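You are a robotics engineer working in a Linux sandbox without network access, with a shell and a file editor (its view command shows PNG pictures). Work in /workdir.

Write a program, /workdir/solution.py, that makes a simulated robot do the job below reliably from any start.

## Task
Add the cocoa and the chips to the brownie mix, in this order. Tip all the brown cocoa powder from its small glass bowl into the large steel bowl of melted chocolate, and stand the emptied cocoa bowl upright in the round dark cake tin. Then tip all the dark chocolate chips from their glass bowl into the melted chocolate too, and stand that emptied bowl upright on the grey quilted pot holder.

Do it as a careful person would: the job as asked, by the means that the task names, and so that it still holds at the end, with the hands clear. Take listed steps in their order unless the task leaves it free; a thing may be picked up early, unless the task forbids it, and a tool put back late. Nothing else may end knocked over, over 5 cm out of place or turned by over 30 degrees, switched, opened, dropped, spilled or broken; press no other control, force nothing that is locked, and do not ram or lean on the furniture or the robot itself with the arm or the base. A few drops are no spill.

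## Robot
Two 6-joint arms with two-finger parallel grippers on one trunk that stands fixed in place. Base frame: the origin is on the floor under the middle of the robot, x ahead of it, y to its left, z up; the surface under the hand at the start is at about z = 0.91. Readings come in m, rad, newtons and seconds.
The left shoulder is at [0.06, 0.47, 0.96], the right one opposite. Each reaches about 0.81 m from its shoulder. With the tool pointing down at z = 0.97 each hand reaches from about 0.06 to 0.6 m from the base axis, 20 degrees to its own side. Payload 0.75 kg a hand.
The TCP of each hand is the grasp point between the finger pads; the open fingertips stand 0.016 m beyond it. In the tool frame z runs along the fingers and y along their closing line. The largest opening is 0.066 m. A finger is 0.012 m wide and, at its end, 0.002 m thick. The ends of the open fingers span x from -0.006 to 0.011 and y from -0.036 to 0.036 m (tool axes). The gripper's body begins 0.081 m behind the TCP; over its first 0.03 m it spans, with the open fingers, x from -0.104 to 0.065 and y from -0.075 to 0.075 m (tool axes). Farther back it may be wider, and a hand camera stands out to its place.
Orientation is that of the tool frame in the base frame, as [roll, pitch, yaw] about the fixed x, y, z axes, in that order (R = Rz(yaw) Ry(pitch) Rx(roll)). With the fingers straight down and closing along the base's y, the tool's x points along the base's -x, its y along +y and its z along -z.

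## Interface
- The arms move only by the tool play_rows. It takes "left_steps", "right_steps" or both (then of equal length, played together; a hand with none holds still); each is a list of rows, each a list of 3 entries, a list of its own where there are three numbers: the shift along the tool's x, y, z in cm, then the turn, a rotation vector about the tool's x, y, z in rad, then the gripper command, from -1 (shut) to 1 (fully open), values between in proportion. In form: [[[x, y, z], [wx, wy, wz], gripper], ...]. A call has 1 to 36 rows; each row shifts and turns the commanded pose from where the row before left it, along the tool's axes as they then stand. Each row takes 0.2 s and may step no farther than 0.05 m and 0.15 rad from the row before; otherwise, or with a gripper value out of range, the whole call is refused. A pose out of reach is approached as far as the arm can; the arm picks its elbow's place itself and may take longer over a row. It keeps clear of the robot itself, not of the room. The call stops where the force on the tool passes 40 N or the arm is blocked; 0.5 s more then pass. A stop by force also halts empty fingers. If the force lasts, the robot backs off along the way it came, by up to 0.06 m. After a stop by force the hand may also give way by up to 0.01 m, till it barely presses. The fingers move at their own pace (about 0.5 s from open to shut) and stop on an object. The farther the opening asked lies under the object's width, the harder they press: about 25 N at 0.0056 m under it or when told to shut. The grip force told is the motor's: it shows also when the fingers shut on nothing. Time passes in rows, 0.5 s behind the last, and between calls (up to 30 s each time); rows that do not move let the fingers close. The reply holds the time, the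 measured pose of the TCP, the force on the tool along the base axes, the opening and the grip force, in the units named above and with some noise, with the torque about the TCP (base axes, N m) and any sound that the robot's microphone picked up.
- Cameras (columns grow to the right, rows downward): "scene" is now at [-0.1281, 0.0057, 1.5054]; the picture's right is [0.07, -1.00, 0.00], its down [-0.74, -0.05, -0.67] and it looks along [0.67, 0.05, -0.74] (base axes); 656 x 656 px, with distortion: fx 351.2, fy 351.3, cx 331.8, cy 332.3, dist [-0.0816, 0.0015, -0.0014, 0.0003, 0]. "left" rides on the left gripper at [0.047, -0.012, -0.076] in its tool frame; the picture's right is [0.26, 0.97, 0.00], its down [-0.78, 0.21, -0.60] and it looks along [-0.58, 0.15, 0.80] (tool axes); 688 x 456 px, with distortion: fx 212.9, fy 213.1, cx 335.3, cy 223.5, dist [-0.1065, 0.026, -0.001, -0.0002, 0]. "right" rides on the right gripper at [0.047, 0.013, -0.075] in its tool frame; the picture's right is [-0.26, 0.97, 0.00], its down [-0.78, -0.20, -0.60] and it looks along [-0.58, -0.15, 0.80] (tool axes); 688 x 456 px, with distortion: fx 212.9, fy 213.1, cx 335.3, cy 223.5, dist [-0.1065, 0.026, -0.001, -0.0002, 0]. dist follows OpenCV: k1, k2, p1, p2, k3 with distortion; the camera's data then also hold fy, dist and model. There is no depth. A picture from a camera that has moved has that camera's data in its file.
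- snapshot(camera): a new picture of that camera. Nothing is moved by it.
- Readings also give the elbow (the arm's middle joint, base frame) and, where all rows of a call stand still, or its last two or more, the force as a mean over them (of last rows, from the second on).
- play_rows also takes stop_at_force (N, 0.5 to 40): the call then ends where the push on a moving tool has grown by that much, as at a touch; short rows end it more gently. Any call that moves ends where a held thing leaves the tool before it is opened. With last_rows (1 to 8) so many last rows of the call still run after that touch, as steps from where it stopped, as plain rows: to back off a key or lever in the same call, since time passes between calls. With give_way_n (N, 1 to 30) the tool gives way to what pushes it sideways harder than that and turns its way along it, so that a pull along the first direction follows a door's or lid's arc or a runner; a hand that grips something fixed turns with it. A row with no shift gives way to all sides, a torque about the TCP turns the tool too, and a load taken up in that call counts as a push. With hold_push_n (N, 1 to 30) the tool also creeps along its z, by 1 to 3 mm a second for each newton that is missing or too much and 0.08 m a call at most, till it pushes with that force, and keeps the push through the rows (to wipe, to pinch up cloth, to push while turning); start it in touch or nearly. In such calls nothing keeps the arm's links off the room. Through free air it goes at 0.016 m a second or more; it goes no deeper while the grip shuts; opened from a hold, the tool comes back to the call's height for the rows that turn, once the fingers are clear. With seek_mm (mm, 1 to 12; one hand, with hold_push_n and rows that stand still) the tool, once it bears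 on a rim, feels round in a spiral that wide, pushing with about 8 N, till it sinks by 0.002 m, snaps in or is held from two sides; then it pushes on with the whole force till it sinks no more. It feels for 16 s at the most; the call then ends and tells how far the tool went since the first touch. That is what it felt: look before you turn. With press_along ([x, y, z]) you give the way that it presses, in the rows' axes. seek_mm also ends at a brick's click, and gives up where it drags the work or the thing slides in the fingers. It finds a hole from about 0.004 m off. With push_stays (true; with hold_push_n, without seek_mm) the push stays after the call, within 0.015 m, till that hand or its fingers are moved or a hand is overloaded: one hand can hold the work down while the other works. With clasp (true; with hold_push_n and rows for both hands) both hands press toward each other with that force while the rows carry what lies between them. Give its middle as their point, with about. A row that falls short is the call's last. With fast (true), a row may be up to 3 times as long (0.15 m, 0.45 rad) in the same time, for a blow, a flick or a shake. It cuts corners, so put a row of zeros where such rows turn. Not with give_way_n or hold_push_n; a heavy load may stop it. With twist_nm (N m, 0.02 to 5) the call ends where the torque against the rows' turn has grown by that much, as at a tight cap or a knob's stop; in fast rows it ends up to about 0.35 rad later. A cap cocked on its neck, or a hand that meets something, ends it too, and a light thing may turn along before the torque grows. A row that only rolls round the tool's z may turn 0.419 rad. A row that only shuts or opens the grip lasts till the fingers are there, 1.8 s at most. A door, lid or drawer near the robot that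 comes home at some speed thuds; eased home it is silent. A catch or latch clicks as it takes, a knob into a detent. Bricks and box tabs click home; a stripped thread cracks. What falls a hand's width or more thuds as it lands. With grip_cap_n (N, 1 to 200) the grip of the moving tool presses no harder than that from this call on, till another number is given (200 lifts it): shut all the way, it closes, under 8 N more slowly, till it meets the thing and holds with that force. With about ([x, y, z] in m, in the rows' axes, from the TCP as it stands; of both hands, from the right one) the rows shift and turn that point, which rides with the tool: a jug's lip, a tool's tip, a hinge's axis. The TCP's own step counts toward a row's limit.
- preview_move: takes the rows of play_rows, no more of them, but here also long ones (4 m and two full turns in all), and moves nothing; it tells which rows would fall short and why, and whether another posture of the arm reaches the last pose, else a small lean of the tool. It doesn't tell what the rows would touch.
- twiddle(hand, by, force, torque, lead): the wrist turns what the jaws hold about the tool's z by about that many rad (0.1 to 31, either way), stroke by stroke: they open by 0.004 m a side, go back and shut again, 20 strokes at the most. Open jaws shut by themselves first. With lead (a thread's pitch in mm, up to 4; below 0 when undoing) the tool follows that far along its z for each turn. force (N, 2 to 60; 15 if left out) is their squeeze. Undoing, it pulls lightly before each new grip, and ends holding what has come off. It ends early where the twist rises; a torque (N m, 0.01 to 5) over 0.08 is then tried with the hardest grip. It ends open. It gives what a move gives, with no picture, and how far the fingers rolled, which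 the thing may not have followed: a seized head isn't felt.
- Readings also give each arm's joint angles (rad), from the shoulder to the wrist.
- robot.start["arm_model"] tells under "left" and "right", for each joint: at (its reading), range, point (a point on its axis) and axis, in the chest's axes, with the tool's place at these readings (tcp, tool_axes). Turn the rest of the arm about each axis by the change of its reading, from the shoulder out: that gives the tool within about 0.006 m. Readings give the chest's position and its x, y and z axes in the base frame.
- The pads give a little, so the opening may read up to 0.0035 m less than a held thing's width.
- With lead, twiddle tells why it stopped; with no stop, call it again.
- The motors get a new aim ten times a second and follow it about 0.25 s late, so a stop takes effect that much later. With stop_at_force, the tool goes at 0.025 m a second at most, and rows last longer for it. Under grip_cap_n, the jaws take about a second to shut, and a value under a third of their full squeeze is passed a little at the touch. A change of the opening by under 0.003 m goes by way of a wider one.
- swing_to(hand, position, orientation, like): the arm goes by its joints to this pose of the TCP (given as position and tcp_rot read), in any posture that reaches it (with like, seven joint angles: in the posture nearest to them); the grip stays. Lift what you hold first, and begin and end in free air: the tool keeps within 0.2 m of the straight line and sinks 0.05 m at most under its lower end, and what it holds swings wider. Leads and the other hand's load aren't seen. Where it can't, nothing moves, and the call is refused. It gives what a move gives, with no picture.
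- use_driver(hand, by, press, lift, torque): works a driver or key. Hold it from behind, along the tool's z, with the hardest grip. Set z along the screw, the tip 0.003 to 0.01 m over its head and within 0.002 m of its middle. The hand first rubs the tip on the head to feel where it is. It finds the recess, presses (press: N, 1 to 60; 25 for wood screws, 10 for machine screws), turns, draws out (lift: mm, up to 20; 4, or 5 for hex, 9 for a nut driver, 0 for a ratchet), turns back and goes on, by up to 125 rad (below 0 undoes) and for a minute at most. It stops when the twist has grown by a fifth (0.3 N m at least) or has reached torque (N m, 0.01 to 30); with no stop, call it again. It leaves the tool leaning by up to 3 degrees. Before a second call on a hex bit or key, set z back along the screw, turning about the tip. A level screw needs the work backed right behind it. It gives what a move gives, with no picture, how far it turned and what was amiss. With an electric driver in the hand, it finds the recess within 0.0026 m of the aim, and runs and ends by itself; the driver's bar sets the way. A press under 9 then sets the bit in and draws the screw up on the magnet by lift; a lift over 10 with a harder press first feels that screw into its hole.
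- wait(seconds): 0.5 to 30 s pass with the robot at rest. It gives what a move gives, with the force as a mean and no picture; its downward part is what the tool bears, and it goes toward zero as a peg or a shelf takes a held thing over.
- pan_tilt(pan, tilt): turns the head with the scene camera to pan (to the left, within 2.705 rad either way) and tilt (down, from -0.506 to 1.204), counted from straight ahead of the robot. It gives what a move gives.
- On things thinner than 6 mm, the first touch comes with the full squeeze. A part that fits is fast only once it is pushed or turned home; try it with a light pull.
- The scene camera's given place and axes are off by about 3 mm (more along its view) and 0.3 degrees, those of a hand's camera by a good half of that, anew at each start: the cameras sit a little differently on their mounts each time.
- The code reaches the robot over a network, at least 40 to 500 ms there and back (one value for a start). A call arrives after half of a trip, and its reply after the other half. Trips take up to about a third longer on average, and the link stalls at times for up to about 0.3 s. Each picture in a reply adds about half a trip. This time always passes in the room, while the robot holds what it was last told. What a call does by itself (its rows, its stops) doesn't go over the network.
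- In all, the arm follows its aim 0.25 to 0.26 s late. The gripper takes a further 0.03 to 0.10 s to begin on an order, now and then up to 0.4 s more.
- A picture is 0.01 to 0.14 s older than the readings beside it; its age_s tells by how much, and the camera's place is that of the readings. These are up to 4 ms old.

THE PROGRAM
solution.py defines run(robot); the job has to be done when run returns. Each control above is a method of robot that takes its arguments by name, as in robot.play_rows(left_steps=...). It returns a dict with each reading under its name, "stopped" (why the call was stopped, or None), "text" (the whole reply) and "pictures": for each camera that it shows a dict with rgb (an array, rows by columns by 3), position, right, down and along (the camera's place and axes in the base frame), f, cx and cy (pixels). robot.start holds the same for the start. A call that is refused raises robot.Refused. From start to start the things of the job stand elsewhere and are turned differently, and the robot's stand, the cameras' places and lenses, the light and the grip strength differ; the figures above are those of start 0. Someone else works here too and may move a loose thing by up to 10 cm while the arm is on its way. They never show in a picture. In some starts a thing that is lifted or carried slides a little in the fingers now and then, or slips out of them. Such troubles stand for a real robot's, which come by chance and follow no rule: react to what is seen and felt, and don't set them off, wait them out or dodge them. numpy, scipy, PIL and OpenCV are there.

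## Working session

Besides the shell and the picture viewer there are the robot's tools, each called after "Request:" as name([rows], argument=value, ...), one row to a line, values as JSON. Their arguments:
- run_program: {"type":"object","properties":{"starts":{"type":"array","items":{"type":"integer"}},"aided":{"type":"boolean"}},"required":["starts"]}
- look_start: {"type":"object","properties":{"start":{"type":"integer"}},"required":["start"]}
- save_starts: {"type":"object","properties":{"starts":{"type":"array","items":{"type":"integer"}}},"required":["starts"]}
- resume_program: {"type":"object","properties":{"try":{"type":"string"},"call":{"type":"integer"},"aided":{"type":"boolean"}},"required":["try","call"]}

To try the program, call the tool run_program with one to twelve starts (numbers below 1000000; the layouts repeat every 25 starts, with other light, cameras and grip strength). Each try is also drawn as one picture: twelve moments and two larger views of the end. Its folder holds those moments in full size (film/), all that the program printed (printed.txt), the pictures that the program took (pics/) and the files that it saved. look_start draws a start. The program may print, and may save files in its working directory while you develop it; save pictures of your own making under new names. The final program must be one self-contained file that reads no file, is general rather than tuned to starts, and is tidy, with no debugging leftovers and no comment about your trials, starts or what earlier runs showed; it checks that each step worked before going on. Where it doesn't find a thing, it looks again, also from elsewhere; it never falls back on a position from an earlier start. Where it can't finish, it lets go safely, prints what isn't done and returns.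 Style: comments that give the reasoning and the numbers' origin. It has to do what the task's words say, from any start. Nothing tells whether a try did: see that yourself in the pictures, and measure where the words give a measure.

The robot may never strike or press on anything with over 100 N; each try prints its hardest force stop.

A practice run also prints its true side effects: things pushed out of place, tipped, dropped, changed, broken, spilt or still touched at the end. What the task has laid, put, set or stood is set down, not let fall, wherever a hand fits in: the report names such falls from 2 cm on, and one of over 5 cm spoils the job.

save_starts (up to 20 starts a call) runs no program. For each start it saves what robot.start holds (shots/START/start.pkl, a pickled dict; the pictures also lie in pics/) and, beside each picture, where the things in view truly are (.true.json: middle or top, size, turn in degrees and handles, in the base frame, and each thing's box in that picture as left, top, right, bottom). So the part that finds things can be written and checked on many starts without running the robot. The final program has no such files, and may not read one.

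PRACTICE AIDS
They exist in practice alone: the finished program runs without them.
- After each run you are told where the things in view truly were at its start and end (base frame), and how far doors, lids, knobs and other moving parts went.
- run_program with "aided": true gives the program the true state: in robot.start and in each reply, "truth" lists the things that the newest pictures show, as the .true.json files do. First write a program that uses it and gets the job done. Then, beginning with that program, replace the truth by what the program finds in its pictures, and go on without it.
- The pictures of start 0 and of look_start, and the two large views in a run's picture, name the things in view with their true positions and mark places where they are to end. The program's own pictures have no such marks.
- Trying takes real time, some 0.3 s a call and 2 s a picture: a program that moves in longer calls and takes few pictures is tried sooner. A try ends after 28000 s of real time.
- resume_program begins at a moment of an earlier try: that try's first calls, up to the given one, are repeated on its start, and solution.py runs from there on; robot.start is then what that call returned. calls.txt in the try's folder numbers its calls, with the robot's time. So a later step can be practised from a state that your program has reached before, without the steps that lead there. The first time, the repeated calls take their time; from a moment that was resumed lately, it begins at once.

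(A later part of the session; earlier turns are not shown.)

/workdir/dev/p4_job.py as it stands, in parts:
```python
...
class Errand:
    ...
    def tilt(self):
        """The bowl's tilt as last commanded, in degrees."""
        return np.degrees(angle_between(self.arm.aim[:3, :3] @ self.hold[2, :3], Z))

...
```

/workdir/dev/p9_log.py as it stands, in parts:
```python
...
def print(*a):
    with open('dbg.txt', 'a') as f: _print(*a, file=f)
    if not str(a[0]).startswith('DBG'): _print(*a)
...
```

Request:
run_program(starts=[20,21,22,23,24,75,76,79,80,81])

```text
start 20: the program ran to its end; ended at 134 s after 57 calls; force stops 0; side effects: none; picture: runs/032_start20/film.png
truly, at the start (base frame, m): small glass bowl of cocoa middle [0.343, -0.363, 0.938], turned -36.0 degrees; large steel mixing bowl middle [0.49, -0.05, 0.963], turned -90.0 degrees; cake tin top [0.58, -0.31, 0.914], turned -90.0 degrees; glass bowl of chocolate chips middle [0.362, 0.285, 0.943], turned 11.0 degrees; pot holder middle [0.58, 0.22, 0.916], turned -90.0 degrees; cake tin middle [0.58, -0.31, 0.947], turned -90.0 degrees; kitchen scale tare button middle [0.594, 0.695, 0.929], slid to -0.0 (shut 0.0, open 0.002); top left bench unit drawer middle [0.517, 0.565, 0.779], slid to 0.0 (shut 0.0, open 0.475)
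truly, at the end (base frame, m): small glass bowl of cocoa middle [0.617, -0.308, 0.942], turned -74.0 degrees; large steel mixing bowl middle [0.49, -0.05, 0.963], turned -90.0 degrees; cake tin top [0.58, -0.31, 0.914], turned -90.0 degrees; glass bowl of chocolate chips middle [0.571, 0.243, 0.953], turned 44.0 degrees; pot holder middle [0.58, 0.22, 0.916], turned -90.0 degrees; cake tin middle [0.58, -0.31, 0.947], turned -90.0 degrees; kitchen scale tare button middle [0.594, 0.695, 0.929], slid to -0.0 (shut 0.0, open 0.002); top left bench unit drawer middle [0.517, 0.565, 0.779], slid to 0.0 (shut 0.0, open 0.475)
truly, parts that move: kitchen scale tare button slides from 0 (shut) to 2 (open) mm: -0 at the start, -0 to -0 on the way, -0 at the end; top left bench unit drawer slides from 0 (shut) to 475 (open) mm: 0 at the start, 0 to 0 on the way, 0 at the end; top right bench unit drawer slides from 0 (shut) to 475 (open) mm: 0 at the start, 0 to 0 on the way, 0 at the end; second left bench unit drawer slides from 0 (shut) to 475 (open) mm: 0 at the start, 0 to 0 on the way, 0 at the end

start 21: the program ran to its end; ended at 127 s after 57 calls; force stops 0; side effects: none; picture: runs/032_start21/film.png
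truly, at the start (base frame, m): small glass bowl of cocoa middle [0.378, -0.285, 0.938], turned 162.0 degrees; large steel mixing bowl middle [0.49, -0.05, 0.963], turned -90.0 degrees; cake tin top [0.58, -0.31, 0.914], turned -90.0 degrees; glass bowl of chocolate chips middle [0.352, 0.231, 0.943], turned -139.0 degrees; pot holder middle [0.58, 0.22, 0.916], turned -90.0 degrees; cake tin middle [0.58, -0.31, 0.947], turned -90.0 degrees; kitchen scale tare button middle [0.594, 0.695, 0.929], slid to -0.0 (shut 0.0, open 0.002); top left bench unit drawer middle [0.517, 0.565, 0.779], slid to 0.0 (shut 0.0, open 0.475)
truly, at the end (base frame, m): small glass bowl of cocoa middle [0.597, -0.298, 0.942], turned 135.0 degrees; large steel mixing bowl middle [0.49, -0.05, 0.963], turned -90.0 degrees; cake tin top [0.58, -0.31, 0.914], turned -90.0 degrees; glass bowl of chocolate chips middle [0.555, 0.231, 0.953], turned -118.0 degrees; pot holder middle [0.58, 0.22, 0.916], turned -90.0 degrees; cake tin middle [0.58, -0.31, 0.947], turned -90.0 degrees; kitchen scale tare button middle [0.594, 0.695, 0.929], slid to -0.0 (shut 0.0, open 0.002); top left bench unit drawer middle [0.517, 0.565, 0.779], slid to 0.0 (shut 0.0, open 0.475)
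truly, parts that move: kitchen scale tare button slides from 0 (shut) to 2 (open) mm: -0 at the start, -0 to -0 on the way, -0 at the end; top left bench unit drawer slides from 0 (shut) to 475 (open) mm: 0 at the start, 0 to 0 on the way, 0 at the end; top right bench unit drawer slides from 0 (shut) to 475 (open) mm: 0 at the start, 0 to 0 on the way, 0 at the end; right bench cupboard door turns from 0 (shut) to 108 (open) degrees: 0 at the start, 0 to 0 on the way, 0 at the end

start 22: the program ran to its end; ended at 170 s after 67 calls; force stops 0; side effects: none; picture: runs/032_start22/film.png
truly, at the start (base frame, m): small glass bowl of cocoa middle [0.378, -0.295, 0.938], turned -111.0 degrees; large steel mixing bowl middle [0.49, 0.05, 0.963], turned -90.0 degrees; cake tin top [0.58, -0.21, 0.914], turned -90.0 degrees; glass bowl of chocolate chips middle [0.374, 0.335, 0.943], turned -73.0 degrees; pot holder middle [0.625, 0.325, 0.916], turned -94.0 degrees; cake tin middle [0.58, -0.21, 0.947], turned -90.0 degrees; top right bench unit drawer middle [0.517, -0.565, 0.779], slid to 0.0 (shut 0.0, open 0.475)
truly, at the end (base frame, m): small glass bowl of cocoa middle [0.602, -0.203, 0.942], turned -143.0 degrees; large steel mixing bowl middle [0.49, 0.05, 0.963], turned -90.0 degrees; cake tin top [0.58, -0.21, 0.914], turned -90.0 degrees; glass bowl of chocolate chips middle [0.603, 0.328, 0.953], turned -42.0 degrees; pot holder middle [0.625, 0.325, 0.916], turned -94.0 degrees; cake tin middle [0.58, -0.21, 0.947], turned -90.0 degrees; top right bench unit drawer middle [0.517, -0.565, 0.779], slid to 0.0 (shut 0.0, open 0.475)
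truly, parts that move: top right bench unit drawer slides from 0 (shut) to 475 (open) mm: 0 at the start, 0 to 0 on the way, 0 at the end; second right bench unit drawer slides from 0 (shut) to 475 (open) mm: 0 at the start, 0 to 0 on the way, 0 at the end; top left bench unit drawer slides from 0 (shut) to 475 (open) mm: 0 at the start, 0 to 0 on the way, 0 at the end
Setback with the cocoa bowl: the bowl slipped out of the fingers

start 23: the program ran to its end; ended at 122 s after 57 calls; force stops 0; side effects: none; picture: runs/032_start23/film.png
truly, at the start (base frame, m): small glass bowl of cocoa middle [0.378, -0.4, 0.938], turned -75.0 degrees; large steel mixing bowl middle [0.49, -0.05, 0.963], turned -90.0 degrees; cake tin top [0.58, -0.31, 0.914], turned -90.0 degrees; glass bowl of chocolate chips middle [0.37, 0.315, 0.943], turned 64.0 degrees; pot holder middle [0.58, 0.22, 0.916], turned -90.0 degrees; cake tin middle [0.58, -0.31, 0.947], turned -90.0 degrees; kitchen scale tare button middle [0.594, 0.695, 0.929], slid to -0.0 (shut 0.0, open 0.002); top left bench unit drawer middle [0.517, 0.565, 0.779], slid to 0.0 (shut 0.0, open 0.475)
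truly, at the end (base frame, m): small glass bowl of cocoa middle [0.607, -0.304, 0.942], turned -111.0 degrees; large steel mixing bowl middle [0.49, -0.05, 0.963], turned -90.0 degrees; cake tin top [0.58, -0.31, 0.914], turned -90.0 degrees; glass bowl of chocolate chips middle [0.561, 0.232, 0.953], turned 91.0 degrees; pot holder middle [0.58, 0.22, 0.916], turned -90.0 degrees; cake tin middle [0.58, -0.31, 0.947], turned -90.0 degrees; kitchen scale tare button middle [0.594, 0.695, 0.929], slid to -0.0 (shut 0.0, open 0.002); top left bench unit drawer middle [0.517, 0.565, 0.779], slid to 0.0 (shut 0.0, open 0.475)
truly, parts that move: kitchen scale tare button slides from 0 (shut) to 2 (open) mm: -0 at the start, -0 to -0 on the way, -0 at the end; top left bench unit drawer slides from 0 (shut) to 475 (open) mm: 0 at the start, 0 to 0 on the way, 0 at the end; top right bench unit drawer slides from 0 (shut) to 475 (open) mm: 0 at the start, 0 to 0 on the way, 0 at the end; second right bench unit drawer slides from 0 (shut) to 475 (open) mm: 0 at the start, 0 to 0 on the way, 0 at the end; second left bench unit drawer slides from 0 (shut) to 475 (open) mm: 0 at the start, 0 to 0 on the way, 0 at the end

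start 24: the program ran to its end; ended at 117 s after 57 calls; force stops 0; side effects: none; picture: runs/032_start24/film.png
truly, at the start (base frame, m): small glass bowl of cocoa middle [0.394, -0.281, 0.938], turned 11.0 degrees; large steel mixing bowl middle [0.49, -0.05, 0.963], turned -90.0 degrees; cake tin top [0.58, -0.31, 0.914], turned -90.0 degrees; glass bowl of chocolate chips middle [0.36, 0.263, 0.943], turned -1.0 degrees; pot holder middle [0.551, 0.22, 0.916], turned -87.0 degrees; cake tin middle [0.58, -0.31, 0.947], turned -90.0 degrees; kitchen scale tare button middle [0.594, 0.695, 0.929], slid to -0.0 (shut 0.0, open 0.002); top left bench unit drawer middle [0.517, 0.565, 0.779], slid to 0.0 (shut 0.0, open 0.475)
truly, at the end (base frame, m): small glass bowl of cocoa middle [0.609, -0.315, 0.942], turned -33.0 degrees; large steel mixing bowl middle [0.49, -0.05, 0.963], turned -90.0 degrees; cake tin top [0.58, -0.31, 0.914], turned -90.0 degrees; glass bowl of chocolate chips middle [0.542, 0.233, 0.953], turned 23.0 degrees; pot holder middle [0.551, 0.22, 0.916], turned -87.0 degrees; cake tin middle [0.58, -0.31, 0.947], turned -90.0 degrees; kitchen scale tare button middle [0.594, 0.695, 0.929], slid to -0.0 (shut 0.0, open 0.002); top left bench unit drawer middle [0.517, 0.565, 0.779], slid to 0.0 (shut 0.0, open 0.475); large glass bowl of sugar middle [0.705, 0.47, 0.963], turned -90.0 degrees
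truly, parts that move: kitchen scale tare button slides from 0 (shut) to 2 (open) mm: -0 at the start, -0 to -0 on the way, -0 at the end; top left bench unit drawer slides from 0 (shut) to 475 (open) mm: 0 at the start, 0 to 0 on the way, 0 at the end; top right bench unit drawer slides from 0 (shut) to 475 (open) mm: 0 at the start, 0 to 0 on the way, 0 at the end; second left bench unit drawer slides from 0 (shut) to 475 (open) mm: 0 at the start, 0 to 0 on the way, 0 at the end

start 75: the program ran to its end; ended at 130 s after 57 calls; force stops 0; side effects: none; picture: runs/032_start75/film.png
truly, at the start (base frame, m): small glass bowl of cocoa middle [0.376, -0.215, 0.938], turned 133.0 degrees; large steel mixing bowl middle [0.49, 0.05, 0.963], turned -90.0 degrees; cake tin top [0.58, -0.21, 0.914], turned -90.0 degrees; glass bowl of chocolate chips middle [0.355, 0.309, 0.943], turned -163.0 degrees; pot holder middle [0.624, 0.312, 0.916], turned 85.0 degrees; cake tin middle [0.58, -0.21, 0.947], turned -90.0 degrees; top right bench unit drawer middle [0.517, -0.565, 0.779], slid to 0.0 (shut 0.0, open 0.475)
truly, at the end (base frame, m): small glass bowl of cocoa middle [0.595, -0.207, 0.942], turned 114.0 degrees; large steel mixing bowl middle [0.49, 0.05, 0.963], turned -90.0 degrees; cake tin top [0.58, -0.21, 0.914], turned -90.0 degrees; glass bowl of chocolate chips middle [0.632, 0.323, 0.953], turned -124.0 degrees; pot holder middle [0.624, 0.312, 0.916], turned 85.0 degrees; cake tin middle [0.58, -0.21, 0.947], turned -90.0 degrees; top right bench unit drawer middle [0.517, -0.565, 0.779], slid to 0.0 (shut 0.0, open 0.475)
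truly, parts that move: top right bench unit drawer slides from 0 (shut) to 475 (open) mm: 0 at the start, 0 to 0 on the way, 0 at the end; top left bench unit drawer slides from 0 (shut) to 475 (open) mm: 0 at the start, 0 to 0 on the way, 0 at the end

start 76: the program ran to its end; ended at 124 s after 59 calls; force stops 0; side effects: none; picture: runs/032_start76/film.png
truly, at the start (base frame, m): small glass bowl of cocoa middle [0.404, -0.306, 0.938], turned -159.0 degrees; large steel mixing bowl middle [0.54, 0.0, 0.963], turned -90.0 degrees; cake tin top [0.63, -0.26, 0.914], turned -90.0 degrees; glass bowl of chocolate chips middle [0.416, 0.304, 0.943], turned 54.0 degrees; pot holder middle [0.63, 0.27, 0.916], turned -90.0 degrees; cake tin middle [0.63, -0.26, 0.947], turned -90.0 degrees
truly, at the end (base frame, m): small glass bowl of cocoa middle [0.644, -0.28, 0.942], turned 158.0 degrees; large steel mixing bowl middle [0.54, 0.0, 0.963], turned -90.0 degrees; cake tin top [0.63, -0.26, 0.914], turned -90.0 degrees; glass bowl of chocolate chips middle [0.617, 0.286, 0.953], turned 87.0 degrees; pot holder middle [0.63, 0.27, 0.916], turned -90.0 degrees
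truly, parts that move: top right bench unit drawer slides from 0 (shut) to 475 (open) mm: 0 at the start, 0 to 0 on the way, 0 at the end; top left bench unit drawer slides from 0 (shut) to 475 (open) mm: 0 at the start, 0 to 0 on the way, 0 at the end

start 79: the program ran to its end; ended at 130 s after 59 calls; force stops 0; side effects: none; picture: runs/032_start79/film.png
truly, at the start (base frame, m): small glass bowl of cocoa middle [0.303, -0.294, 0.938], turned -86.0 degrees; large steel mixing bowl middle [0.44, -0.05, 0.963], turned -90.0 degrees; cake tin top [0.561, -0.324, 0.914], turned -1.0 degrees; glass bowl of chocolate chips middle [0.328, 0.205, 0.943], turned -177.0 degrees; pot holder middle [0.53, 0.22, 0.916], turned -90.0 degrees; cake tin middle [0.561, -0.324, 0.947], turned -1.0 degrees; kitchen scale tare button middle [0.544, 0.695, 0.929], slid to -0.0 (shut 0.0, open 0.002); large glass bowl of sugar middle [0.655, 0.47, 0.963], turned -90.0 degrees; top left bench unit drawer middle [0.467, 0.565, 0.779], slid to 0.0 (shut 0.0, open 0.475)
truly, at the end (base frame, m): small glass bowl of cocoa middle [0.575, -0.311, 0.942], turned -115.0 degrees; large steel mixing bowl middle [0.44, -0.05, 0.963], turned -90.0 degrees; cake tin top [0.561, -0.324, 0.914], turned -1.0 degrees; glass bowl of chocolate chips middle [0.524, 0.229, 0.953], turned -161.0 degrees; pot holder middle [0.53, 0.219, 0.916], turned -90.0 degrees; cake tin middle [0.561, -0.324, 0.947], turned -1.0 degrees; kitchen scale tare button middle [0.544, 0.695, 0.929], slid to -0.0 (shut 0.0, open 0.002); large glass bowl of sugar middle [0.655, 0.47, 0.963], turned -90.0 degrees; top left bench unit drawer middle [0.467, 0.565, 0.779], slid to 0.0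 (shut 0.0, open 0.475)
truly, parts that move: kitchen scale tare button slides from 0 (shut) to 2 (open) mm: -0 at the start, -0 to -0 on the way, -0 at the end; top left bench unit drawer slides from 0 (shut) to 475 (open) mm: 0 at the start, 0 to 0 on the way, 0 at the end; top right bench unit drawer slides from 0 (shut) to 475 (open) mm: 0 at the start, 0 to 0 on the way, 0 at the end; right bench cupboard door turns from 0 (shut) to 108 (open) degrees: 0 at the start, 0 to 0 on the way, 0 at the end

start 80: the program ran to its end; ended at 126 s after 57 calls; force stops 0; side effects: none; picture: runs/032_start80/film.png
truly, at the start (base frame, m): small glass bowl of cocoa middle [0.381, -0.325, 0.938], turned 176.0 degrees; large steel mixing bowl middle [0.49, -0.05, 0.963], turned -90.0 degrees; cake tin top [0.58, -0.31, 0.914], turned -90.0 degrees; glass bowl of chocolate chips middle [0.361, 0.256, 0.943], turned 7.0 degrees; pot holder middle [0.58, 0.22, 0.916], turned -90.0 degrees; cake tin middle [0.58, -0.31, 0.947], turned -90.0 degrees; kitchen scale tare button middle [0.594, 0.695, 0.929], slid to -0.0 (shut 0.0, open 0.002); top left bench unit drawer middle [0.517, 0.565, 0.779], slid to 0.0 (shut 0.0, open 0.475)
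truly, at the end (base frame, m): small glass bowl of cocoa middle [0.591, -0.307, 0.942], turned 150.0 degrees; large steel mixing bowl middle [0.49, -0.05, 0.963], turned -90.0 degrees; cake tin top [0.58, -0.31, 0.914], turned -90.0 degrees; glass bowl of chocolate chips middle [0.563, 0.236, 0.953], turned 33.0 degrees; pot holder middle [0.58, 0.22, 0.916], turned -90.0 degrees; cake tin middle [0.58, -0.31, 0.947], turned -90.0 degrees; kitchen scale tare button middle [0.594, 0.695, 0.929], slid to -0.0 (shut 0.0, open 0.002); top left bench unit drawer middle [0.517, 0.565, 0.779], slid to 0.0 (shut 0.0, open 0.475)
truly, parts that move: kitchen scale tare button slides from 0 (shut) to 2 (open) mm: -0 at the start, -0 to -0 on the way, -0 at the end; top left bench unit drawer slides from 0 (shut) to 475 (open) mm: 0 at the start, 0 to 0 on the way, 0 at the end; top right bench unit drawer slides from 0 (shut) to 475 (open) mm: 0 at the start, 0 to 0 on the way, 0 at the end

start 81: the program ran to its end; ended at 131 s after 57 calls; force stops 0; side effects: none; picture: runs/032_start81/film.png
truly, at the start (base frame, m): small glass bowl of cocoa middle [0.324, -0.355, 0.938], turned 160.0 degrees; large steel mixing bowl middle [0.44, -0.1, 0.963], turned -90.0 degrees; cake tin top [0.53, -0.36, 0.914], turned -90.0 degrees; glass bowl of chocolate chips middle [0.326, 0.174, 0.943], turned 5.0 degrees; pot holder middle [0.53, 0.17, 0.916], turned -90.0 degrees; cake tin middle [0.53, -0.36, 0.947], turned -90.0 degrees; kitchen scale tare button middle [0.544, 0.645, 0.929], slid to -0.0 (shut 0.0, open 0.002); large glass bowl of sugar middle [0.655, 0.42, 0.963], turned -90.0 degrees; top left bench unit drawer middle [0.467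, 0.515, 0.779], slid to 0.0 (shut 0.0, open 0.475)
truly, at the end (base frame, m): small glass bowl of cocoa middle [0.551, -0.358, 0.942], turned 122.0 degrees; large steel mixing bowl middle [0.44, -0.1, 0.963], turned -90.0 degrees; cake tin top [0.53, -0.36, 0.914], turned -90.0 degrees; glass bowl of chocolate chips middle [0.508, 0.181, 0.953], turned 21.0 degrees; pot holder middle [0.53, 0.17, 0.916], turned -90.0 degrees; cake tin middle [0.53, -0.36, 0.947], turned -90.0 degrees; kitchen scale tare button middle [0.544, 0.645, 0.929], slid to -0.0 (shut 0.0, open 0.002); large glass bowl of sugar middle [0.655, 0.42, 0.963], turned -90.0 degrees; top left bench unit drawer middle [0.467, 0.515, 0.779], slid to 0.0 (shut 0.0, open 0.475)
truly, parts that move: kitchen scale tare button slides from 0 (shut) to 2 (open) mm: -0 at the start, -0 to -0 on the way, -0 at the end; top left bench unit drawer slides from 0 (shut) to 475 (open) mm: 0 at the start, 0 to 0 on the way, 0 at the end; top right bench unit drawer slides from 0 (shut) to 475 (open) mm: 0 at the start, 0 to 0 on the way, 0 at the end; second left bench unit drawer slides from 0 (shut) to 475 (open) mm: 0 at the start, 0 to 0 on the way, 0 at the end
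```

View /workdir/runs/032_start22/film.png

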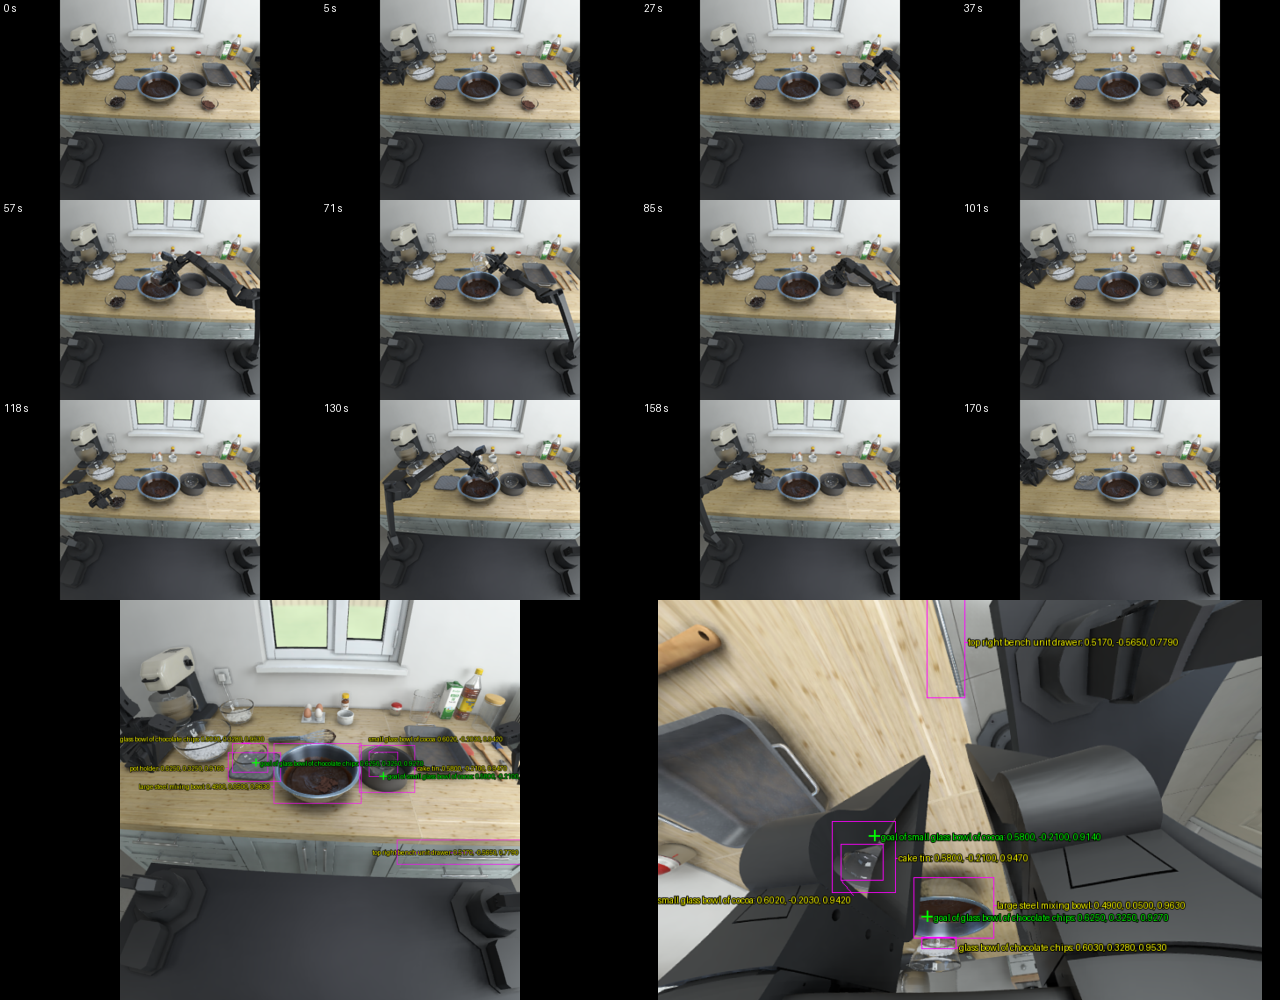

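```bash
cd /workdir; ls runs/032_start22 runs/032_start22/film runs/032_start22/pics | head -90; cut -c1-170 runs/032_start22/calls.txt | head -40; python -c "
from PIL import Image;import glob
for f in sorted(glob.glob('runs/032_start22/film/*'))[-3:]+['runs/032_start22/film.png']: print(f,Image.open(f).size if f.endswith(('png','jpg')) else '')"
```

```text
runs/032_start22:
calls.txt
film
film.png
pics
printed.txt
solution.py

runs/032_start22/film:
00_0s.png
01_5s.png
02_27s.png
03_37s.png
04_57s.png
05_71s.png
06_85s.png
07_101s.png
08_118s.png
09_130s.png
10_158s.png
11_170s.png

runs/032_start22/pics:
000_left.json
000_left.png
000_right.json
000_right.png
000_scene.json
000_scene.png
001_scene.json
001_scene.png
003_scene.json
003_scene.png
005_right.json
005_right.png
008_right.json
008_right.png
016_scene.json
016_scene.png
018_right.json
018_right.png
021_right.json
021_right.png
026_right.json
026_right.png
029_scene.json
029_scene.png
041_right.json
041_right.png
049_right.json
049_right.png
053_scene.json
053_scene.png
055_left.json
055_left.png
058_left.json
058_left.png
063_left.json
063_left.png
066_scene.json
066_scene.png
077_left.json
077_left.png
084_left.json
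084_left.png
1 0.3 s snapshot
2 4.5 s play_rows
3 5.0 s snapshot
4 8.5 s play_rows
5 8.9 s snapshot
6 12.2 s play_rows
7 12.7 s snapshot
8 20.9 s play_rows
9 22.6 s play_rows
10 25.0 s play_rows
11 26.8 s play_rows
12 29.0 s play_rows
13 29.5 s snapshot
14 32.8 s play_rows
15 33.3 s snapshot
16 36.6 s play_rows
17 37.1 s snapshot
18 45.5 s play_rows
19 47.3 s play_rows
20 49.9 s play_rows
21 50.4 s snapshot
22 56.8 s play_rows
23 57.3 s snapshot
24 59.7 s play_rows
25 61.7 s play_rows
26 63.8 s play_rows
27 66.0 s play_rows
28 68.0 s play_rows
29 70.8 s play_rows
30 76.8 s play_rows
31 79.6 s play_rows
32 80.1 s snapshot
33 84.6 s play_rows
34 87.8 s play_rows
35 89.5 s play_rows
36 91.3 s play_rows
37 93.9 s play_rows
38 94.4 s snapshot
39 97.7 s play_rows
40 101.0 s play_rows
runs/032_start22/film/09_130s.png (640, 400)
runs/032_start22/film/10_158s.png (640, 400)
runs/032_start22/film/11_170s.png (640, 400)
runs/032_start22/film.png (1280, 1000)
```

```bash
cd /workdir; cat > dev/ends.py <<'E'
import sys,glob
from PIL import Image,ImageDraw
run=sys.argv[1]; out=sys.argv[2]; starts=sys.argv[3:]
H=300
M=Image.new('RGB',(400+400+700,H*len(starts)))
for i,s in enumerate(starts):
    d=f'runs/{run}_start{s}'
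    for j,h in enumerate(('right','left')):
        im=Image.open(sorted(glob.glob(f'{d}/pics/*_{h}.png'))[-1]).convert('RGB')
        M.paste(im.crop((180,30,500,270)).resize((400,H),Image.LANCZOS),(400*j,H*i))
    im=Image.open(sorted(glob.glob(f'{d}/film/*.png'))[-1]).convert('RGB')
    M.paste(im.crop((190,130,450,241)).resize((700,H),Image.LANCZOS),(800,H*i))
    ImageDraw.Draw(M).text((4,H*i+4),s,fill=(255,0,0))
M.save(out)
E
python dev/ends.py 032 view/e1.png 20 21 22 23 24; python dev/ends.py 032 view/e2.png 75 76 79 80 81
python - <<'E'
from PIL import Image
d='runs/032_start22/pics/'
M=Image.new('RGB',(1400,460))
M.paste(Image.open(d+'016_scene.png').crop((380,240,620,400)).resize((690,460),Image.LANCZOS),(0,0))
M.paste(Image.open(d+'018_right.png'),(700,0)); M.save('view/e3.png')
E
```

```text
(no output)
```

View /workdir/view/e1.png

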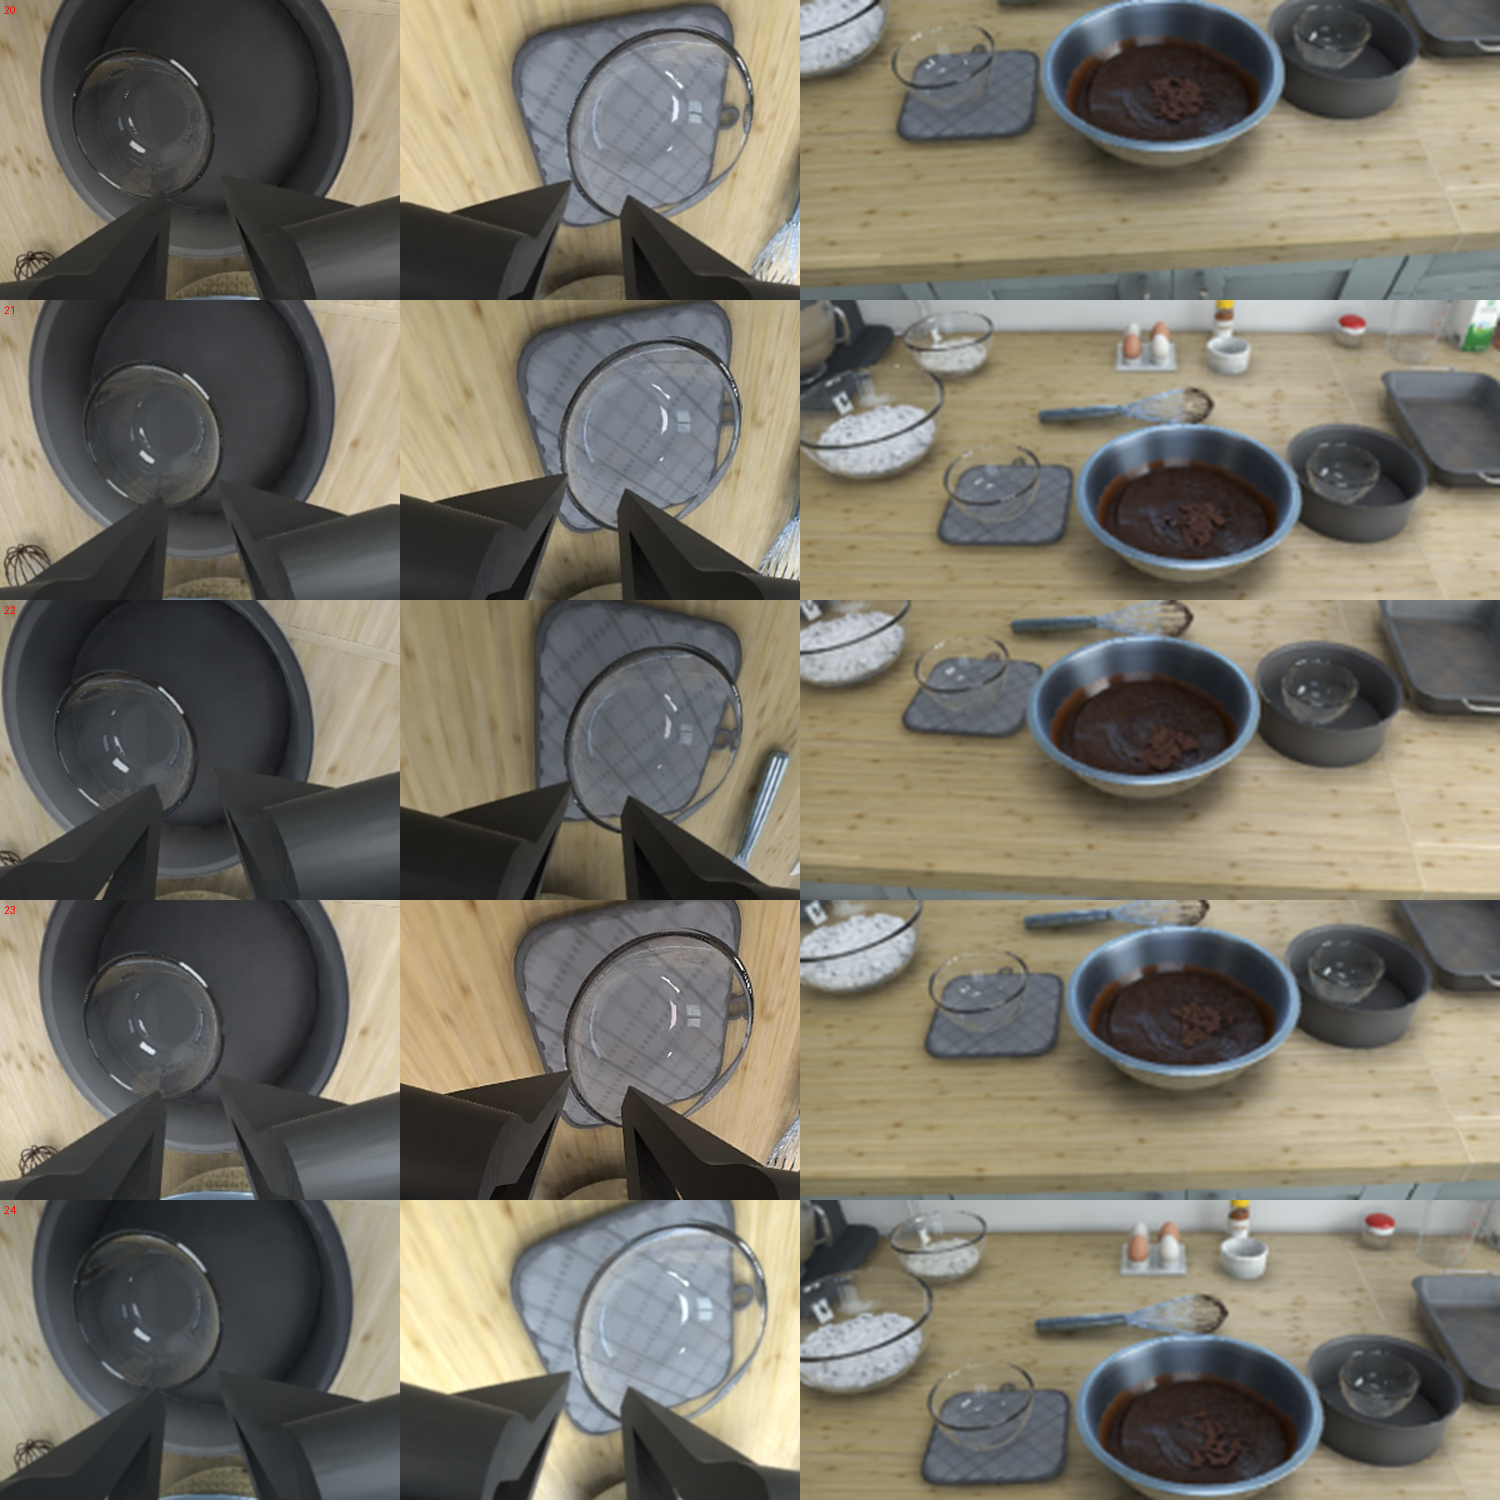

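View /workdir/view/e2.png

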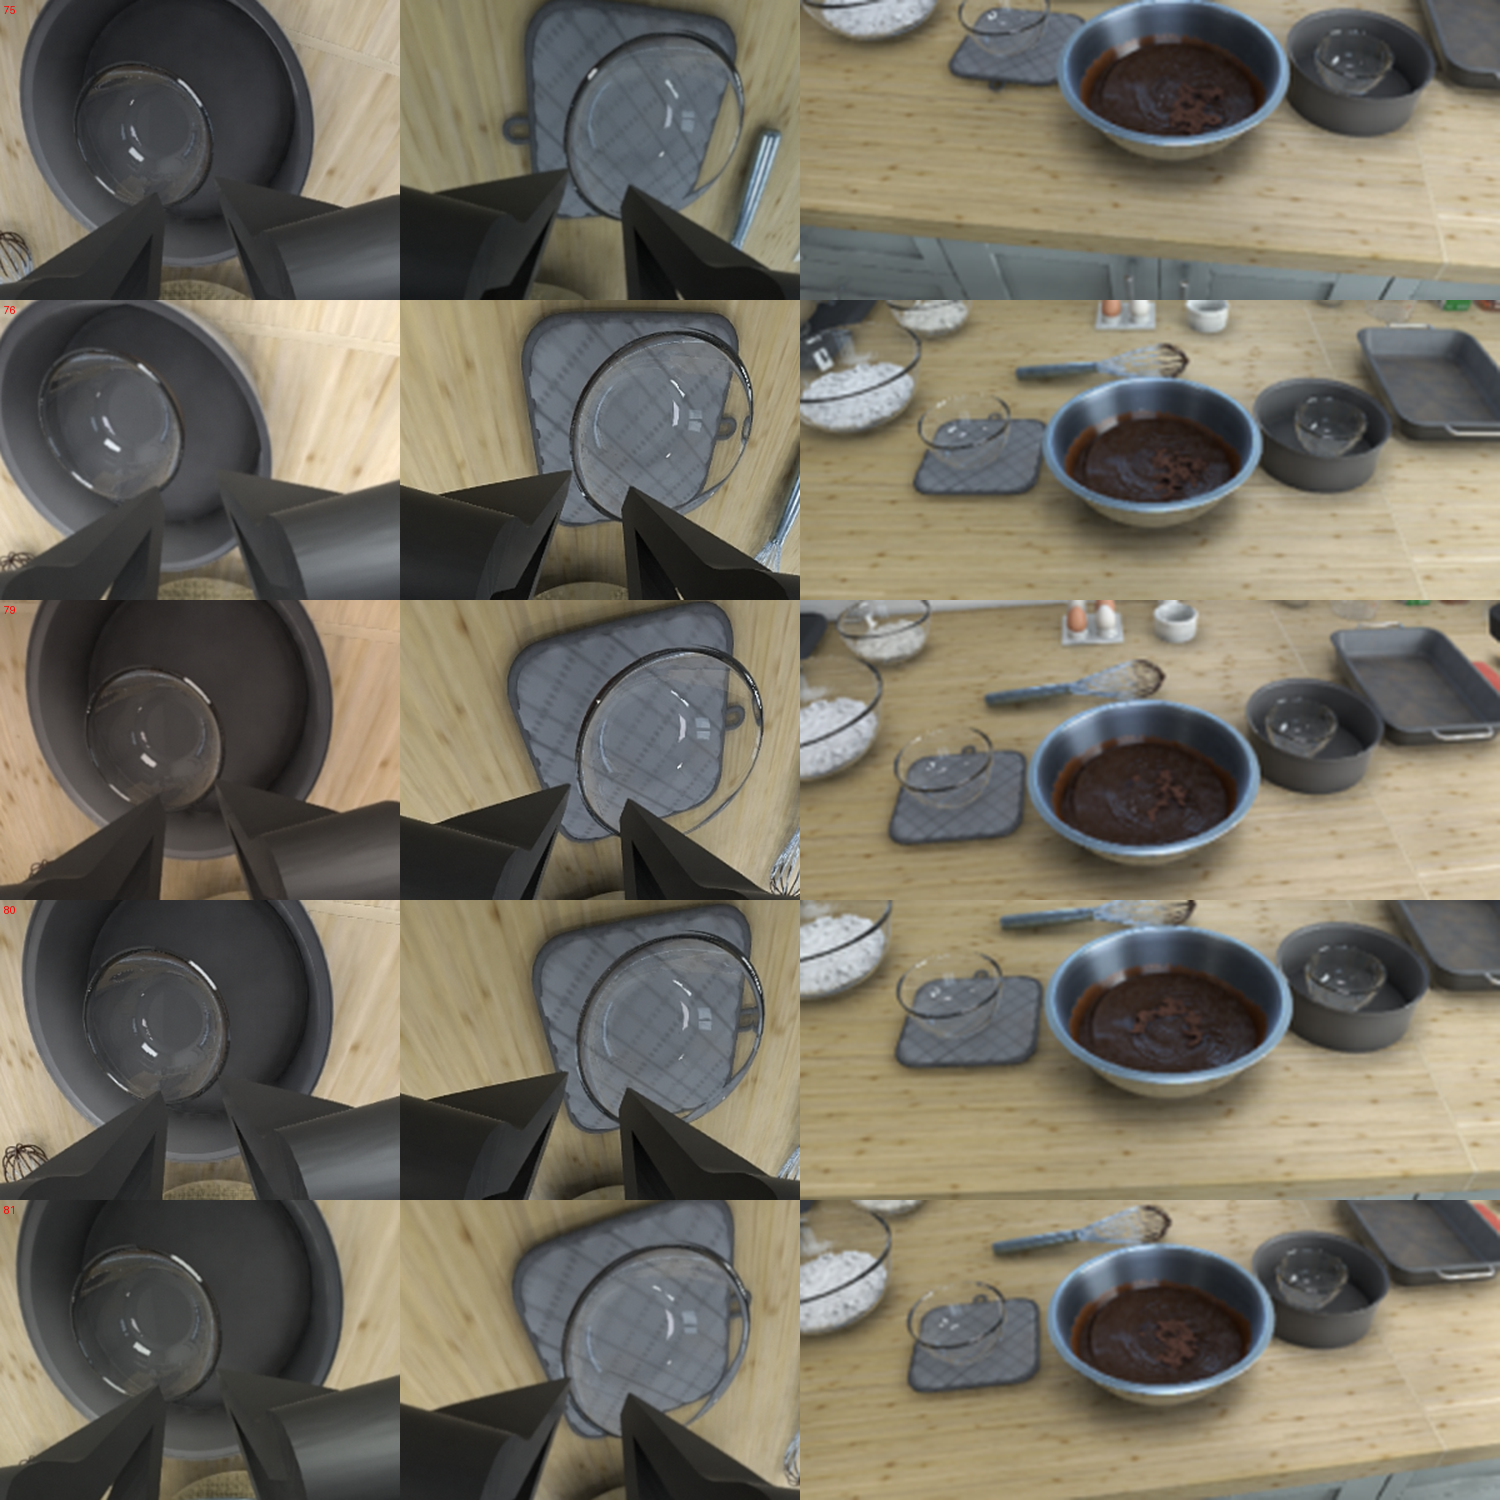

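View /workdir/view/e3.png

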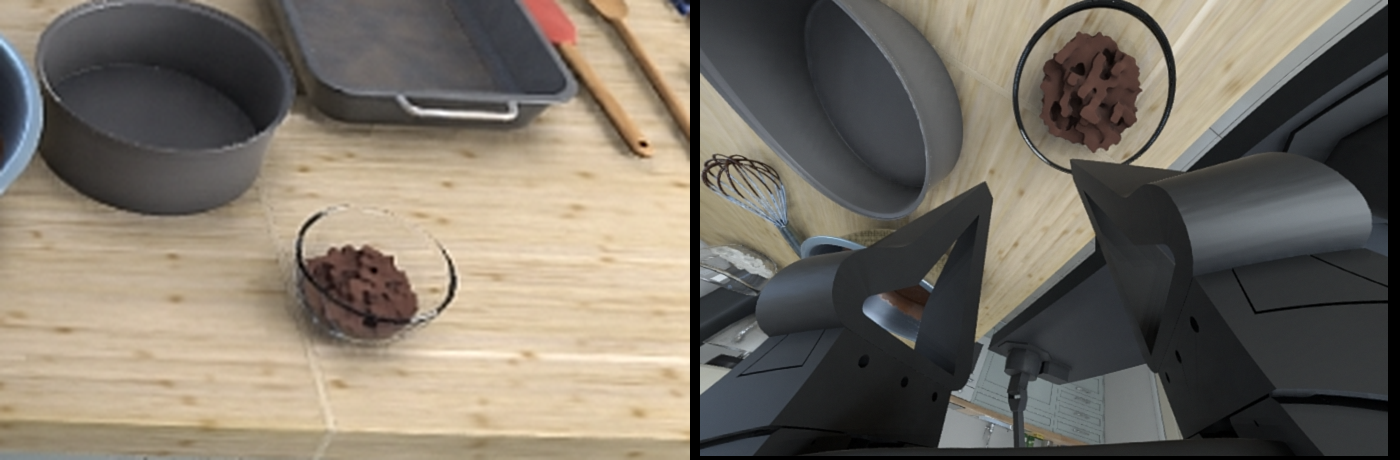

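```bash
cd /workdir; python - <<'E'
import pickle,glob,numpy as np,re
np.set_printoptions(precision=0,suppress=True,linewidth=200)
C=[];H=[]
for d in sorted(glob.glob('runs/02[789]_*')+glob.glob('runs/03[01]_*')):
    try: log=pickle.load(open(d+'/log.pkl','rb'))
    except Exception as e: continue
    first={};last={}
    for n,kw,r in log:
        t=r.get('truth') or []
        if isinstance(t,dict): t=[x for v in t.values() for x in (v if isinstance(v,list) else [v])]
        for x in t:
            if 'middle' in x:
                first.setdefault(x['name'],np.array(x['middle'])); last[x['name']]=np.array(x['middle'])
            if 'top' in x:
                first.setdefault(x['name'],np.array(x['top'])); last[x['name']]=np.array(x['top'])
    try:
        c=(last['small glass bowl of cocoa']-first['cake tin'])[:2]*1e3; m=(last['cake tin']-first['cake tin'])[:2]*1e3
        h=(last['glass bowl of chocolate chips']-last['pot holder'])[:2]*1e3
    except KeyError as e: print(d,e,list(last)); break
    print(d[5:],c,m,h)
    if np.linalg.norm(c)<60: C.append(c)
    if np.linalg.norm(h)<70: H.append(h)
C+= [(37,2),(17,12),(22,7),(27,6),(29,-5),(15,3),(14,-20),(14,13),(11,3),(21,2)]
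H+= [(-9,23),(-25,11),(-22,3),(-19,12),(-9,13),(8,11),(-13,16),(-6,10),(-17,16),(-22,11)]
for A in (C,H):
    A=np.array(A,float); print(len(A),A.mean(0),A.std(0),np.sort(np.linalg.norm(A,axis=1))[-6:])
E
```

```text
runs/027_start10 'small glass bowl of cocoa' ['cake tin']
10 [21.  2.] [8. 9.] [21. 23. 24. 28. 29. 37.]
10 [-13.  13.] [9. 5.] [22. 22. 23. 25. 25. 27.]
```

```bash
cd /workdir; python - <<'E'
import pickle
log=pickle.load(open('runs/029_start68/log.pkl','rb'))
print(str(log[-1][2]['truth'])[:1200])
E
```

```text
[{'name': 'small glass bowl of cocoa', 'centre': [0.582, -0.257, 0.942], 'size': [0.112, 0.112, 0.056], 'yaw': -30.0, 'tilt': 0, 'foot_top_z': [0.914, 0.97]}, {'name': 'large steel mixing bowl', 'centre': [0.508, 0.006, 0.963], 'size': [0.301, 0.301, 0.106], 'yaw': -177.0, 'tilt': 0, 'foot_top_z': [0.91, 1.016]}, {'name': 'cake tin', 'top': [0.572, -0.275, 0.914], 'size': [0.146, 0.146], 'yaw': -1.0}, {'name': 'glass bowl of chocolate chips', 'centre': [0.569, 0.311, 0.952], 'size': [0.139, 0.139, 0.066], 'yaw': -48.0, 'tilt': 1, 'foot_top_z': [0.917, 0.987]}, {'name': 'pot holder', 'centre': [0.58, 0.27, 0.916], 'size': [0.182, 0.201, 0.012], 'yaw': -90.0, 'tilt': 0, 'foot_top_z': [0.91, 0.922]}, {'name': 'cake tin', 'centre': [0.572, -0.275, 0.947], 'size': [0.21, 0.207, 0.075], 'yaw': -1.0, 'tilt': 0, 'foot_top_z': [0.91, 0.985]}]
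```

```bash
cd /workdir; python - <<'E'
import pickle,glob,numpy as np,re
np.set_printoptions(precision=0,suppress=True,linewidth=200)
C=[];H=[]
for d in sorted(glob.glob('runs/02[789]_*')+glob.glob('runs/03[01]_*')):
    try: log=pickle.load(open(d+'/log.pkl','rb'))
    except Exception as e: continue
    first={};last={};tilt={}
    for n,kw,r in log:
        for x in r.get('truth') or []:
            p=np.array(x.get('centre',x.get('top',[0,0,0])))
            first.setdefault(x['name'],p); last[x['name']]=p; tilt[x['name']]=x.get('tilt')
    try:
        c=(last['small glass bowl of cocoa']-last['cake tin'])[:2]*1e3; m=(last['cake tin']-first['cake tin'])[:2]*1e3
        h=(last['glass bowl of chocolate chips']-last['pot holder'])[:2]*1e3
    except KeyError as e: print(d,e,list(last)); continue
    print(d[5:],c,m,h,tilt['small glass bowl of cocoa'],tilt['glass bowl of chocolate chips'])
    if np.linalg.norm(c)<60: C.append(c)
    if np.linalg.norm(h)<70: H.append(h)
C+= [(37,2),(17,12),(22,7),(27,6),(29,-5),(15,3),(14,-20),(14,13),(11,3),(21,2)]
H+= [(-9,23),(-25,11),(-22,3),(-19,12),(-9,13),(8,11),(-13,16),(-6,10),(-17,16),(-22,11)]
for A in (C,H):
    A=np.array(A,float); print(len(A),A.mean(0),A.std(0),np.sort(np.linalg.norm(A,axis=1))[-6:])
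E
```

```text
027_start10 [ 2. -5.] [-7. -5.] [-11.  10.] 0 1
027_start18 [ 6. 17.] [-2.  0.] [-14.  29.] 0 1
027_start26 [ 14. -18.] [-1. -1.] [-17.  15.] 0 1
027_start38 [11. -7.] [0. 0.] [-9. 13.] 0 1
027_start39 [ 18. -12.] [0. 0.] [-24.  14.] 0 1
027_start41 [ 5. -1.] [0. 0.] [-3. 24.] 0 1
027_start44 [20. -9.] [0. 0.] [-12.  18.] 0 1
027_start8 [12.  5.] [0. 0.] [-13.  21.] 0 1
028_start50 [10.  6.] [0. 0.] [10.  8.] 0 1
028_start51 [15. -8.] [0. 0.] [-17.   9.] 0 1
028_start52 [16. 12.] [0. 0.] [-14.   9.] 0 1
028_start53 [ 3. 12.] [0. 0.] [-16.   7.] 0 1
028_start54 [22.  8.] [0. 0.] [-15.  10.] 0 1
028_start55 [21. -1.] [0. 0.] [-17.  17.] 0 1
028_start56 [19. -6.] [0. 0.] [-26.   2.] 0 1
028_start58 [15. 12.] [0. 0.] [-17.   6.] 0 1
028_start59 [19.  8.] [0. 0.] [-15.   2.] 0 1
028_start60 [ 2. -4.] [-9. -7.] [-20. -24.] 0 1
028_start61 [14.  4.] [0. 0.] [-17.   6.] 0 1
028_start62 [9. 4.] [0. 0.] [-13.  22.] 0 1
029_start63 [  8. -10.] [-4. -3.] [-20.   6.] 0 1
029_start64 [11. -2.] [0. 0.] [-6.  6.] 0 1
029_start65 [11.  7.] [0. 0.] [-24.  10.] 0 1
029_start66 [ 7. 15.] [0. 0.] [-15.  20.] 0 1
029_start67 [22. 13.] [0. 0.] [-17.  18.] 0 1
029_start68 [10. 18.] [0. 0.] [-11.  41.] 0 1
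029_start69 [  9. -13.] [-5. -4.] [-14.  23.] 0 1
029_start77 [14.  0.] [0. 0.] [-24.  14.] 0 1
029_start78 [ 6. 18.] [0. 0.] [-3. 18.] 0 1
030_start1 [-226.  -46.] [0. 0.] [-214.   34.] 0 0
030_start2 [ 3. -1.] [0. 0.] [-20.  11.] 0 1
030_start3 [ 2. -4.] [0. 0.] [-7. 25.] 0 1
030_start4 [14. 10.] [0. 0.] [-18.  15.] 0 1
030_start5 [4. 4.] [0. 0.] [-222.   38.] 0 0
030_start6 [14. -5.] [0. 0.] [-22.   8.] 0 1
030_start7 [ 6. -4.] [0. 0.] [12.  8.] 0 1
031_start1 [  4. -12.] [0. 0.] [-15.  15.] 0 1
46 [13.  2.] [8. 9.] [23. 24. 26. 28. 29. 37.]
45 [-14.  13.] [8. 9.] [27. 28. 28. 31. 32. 42.]
```

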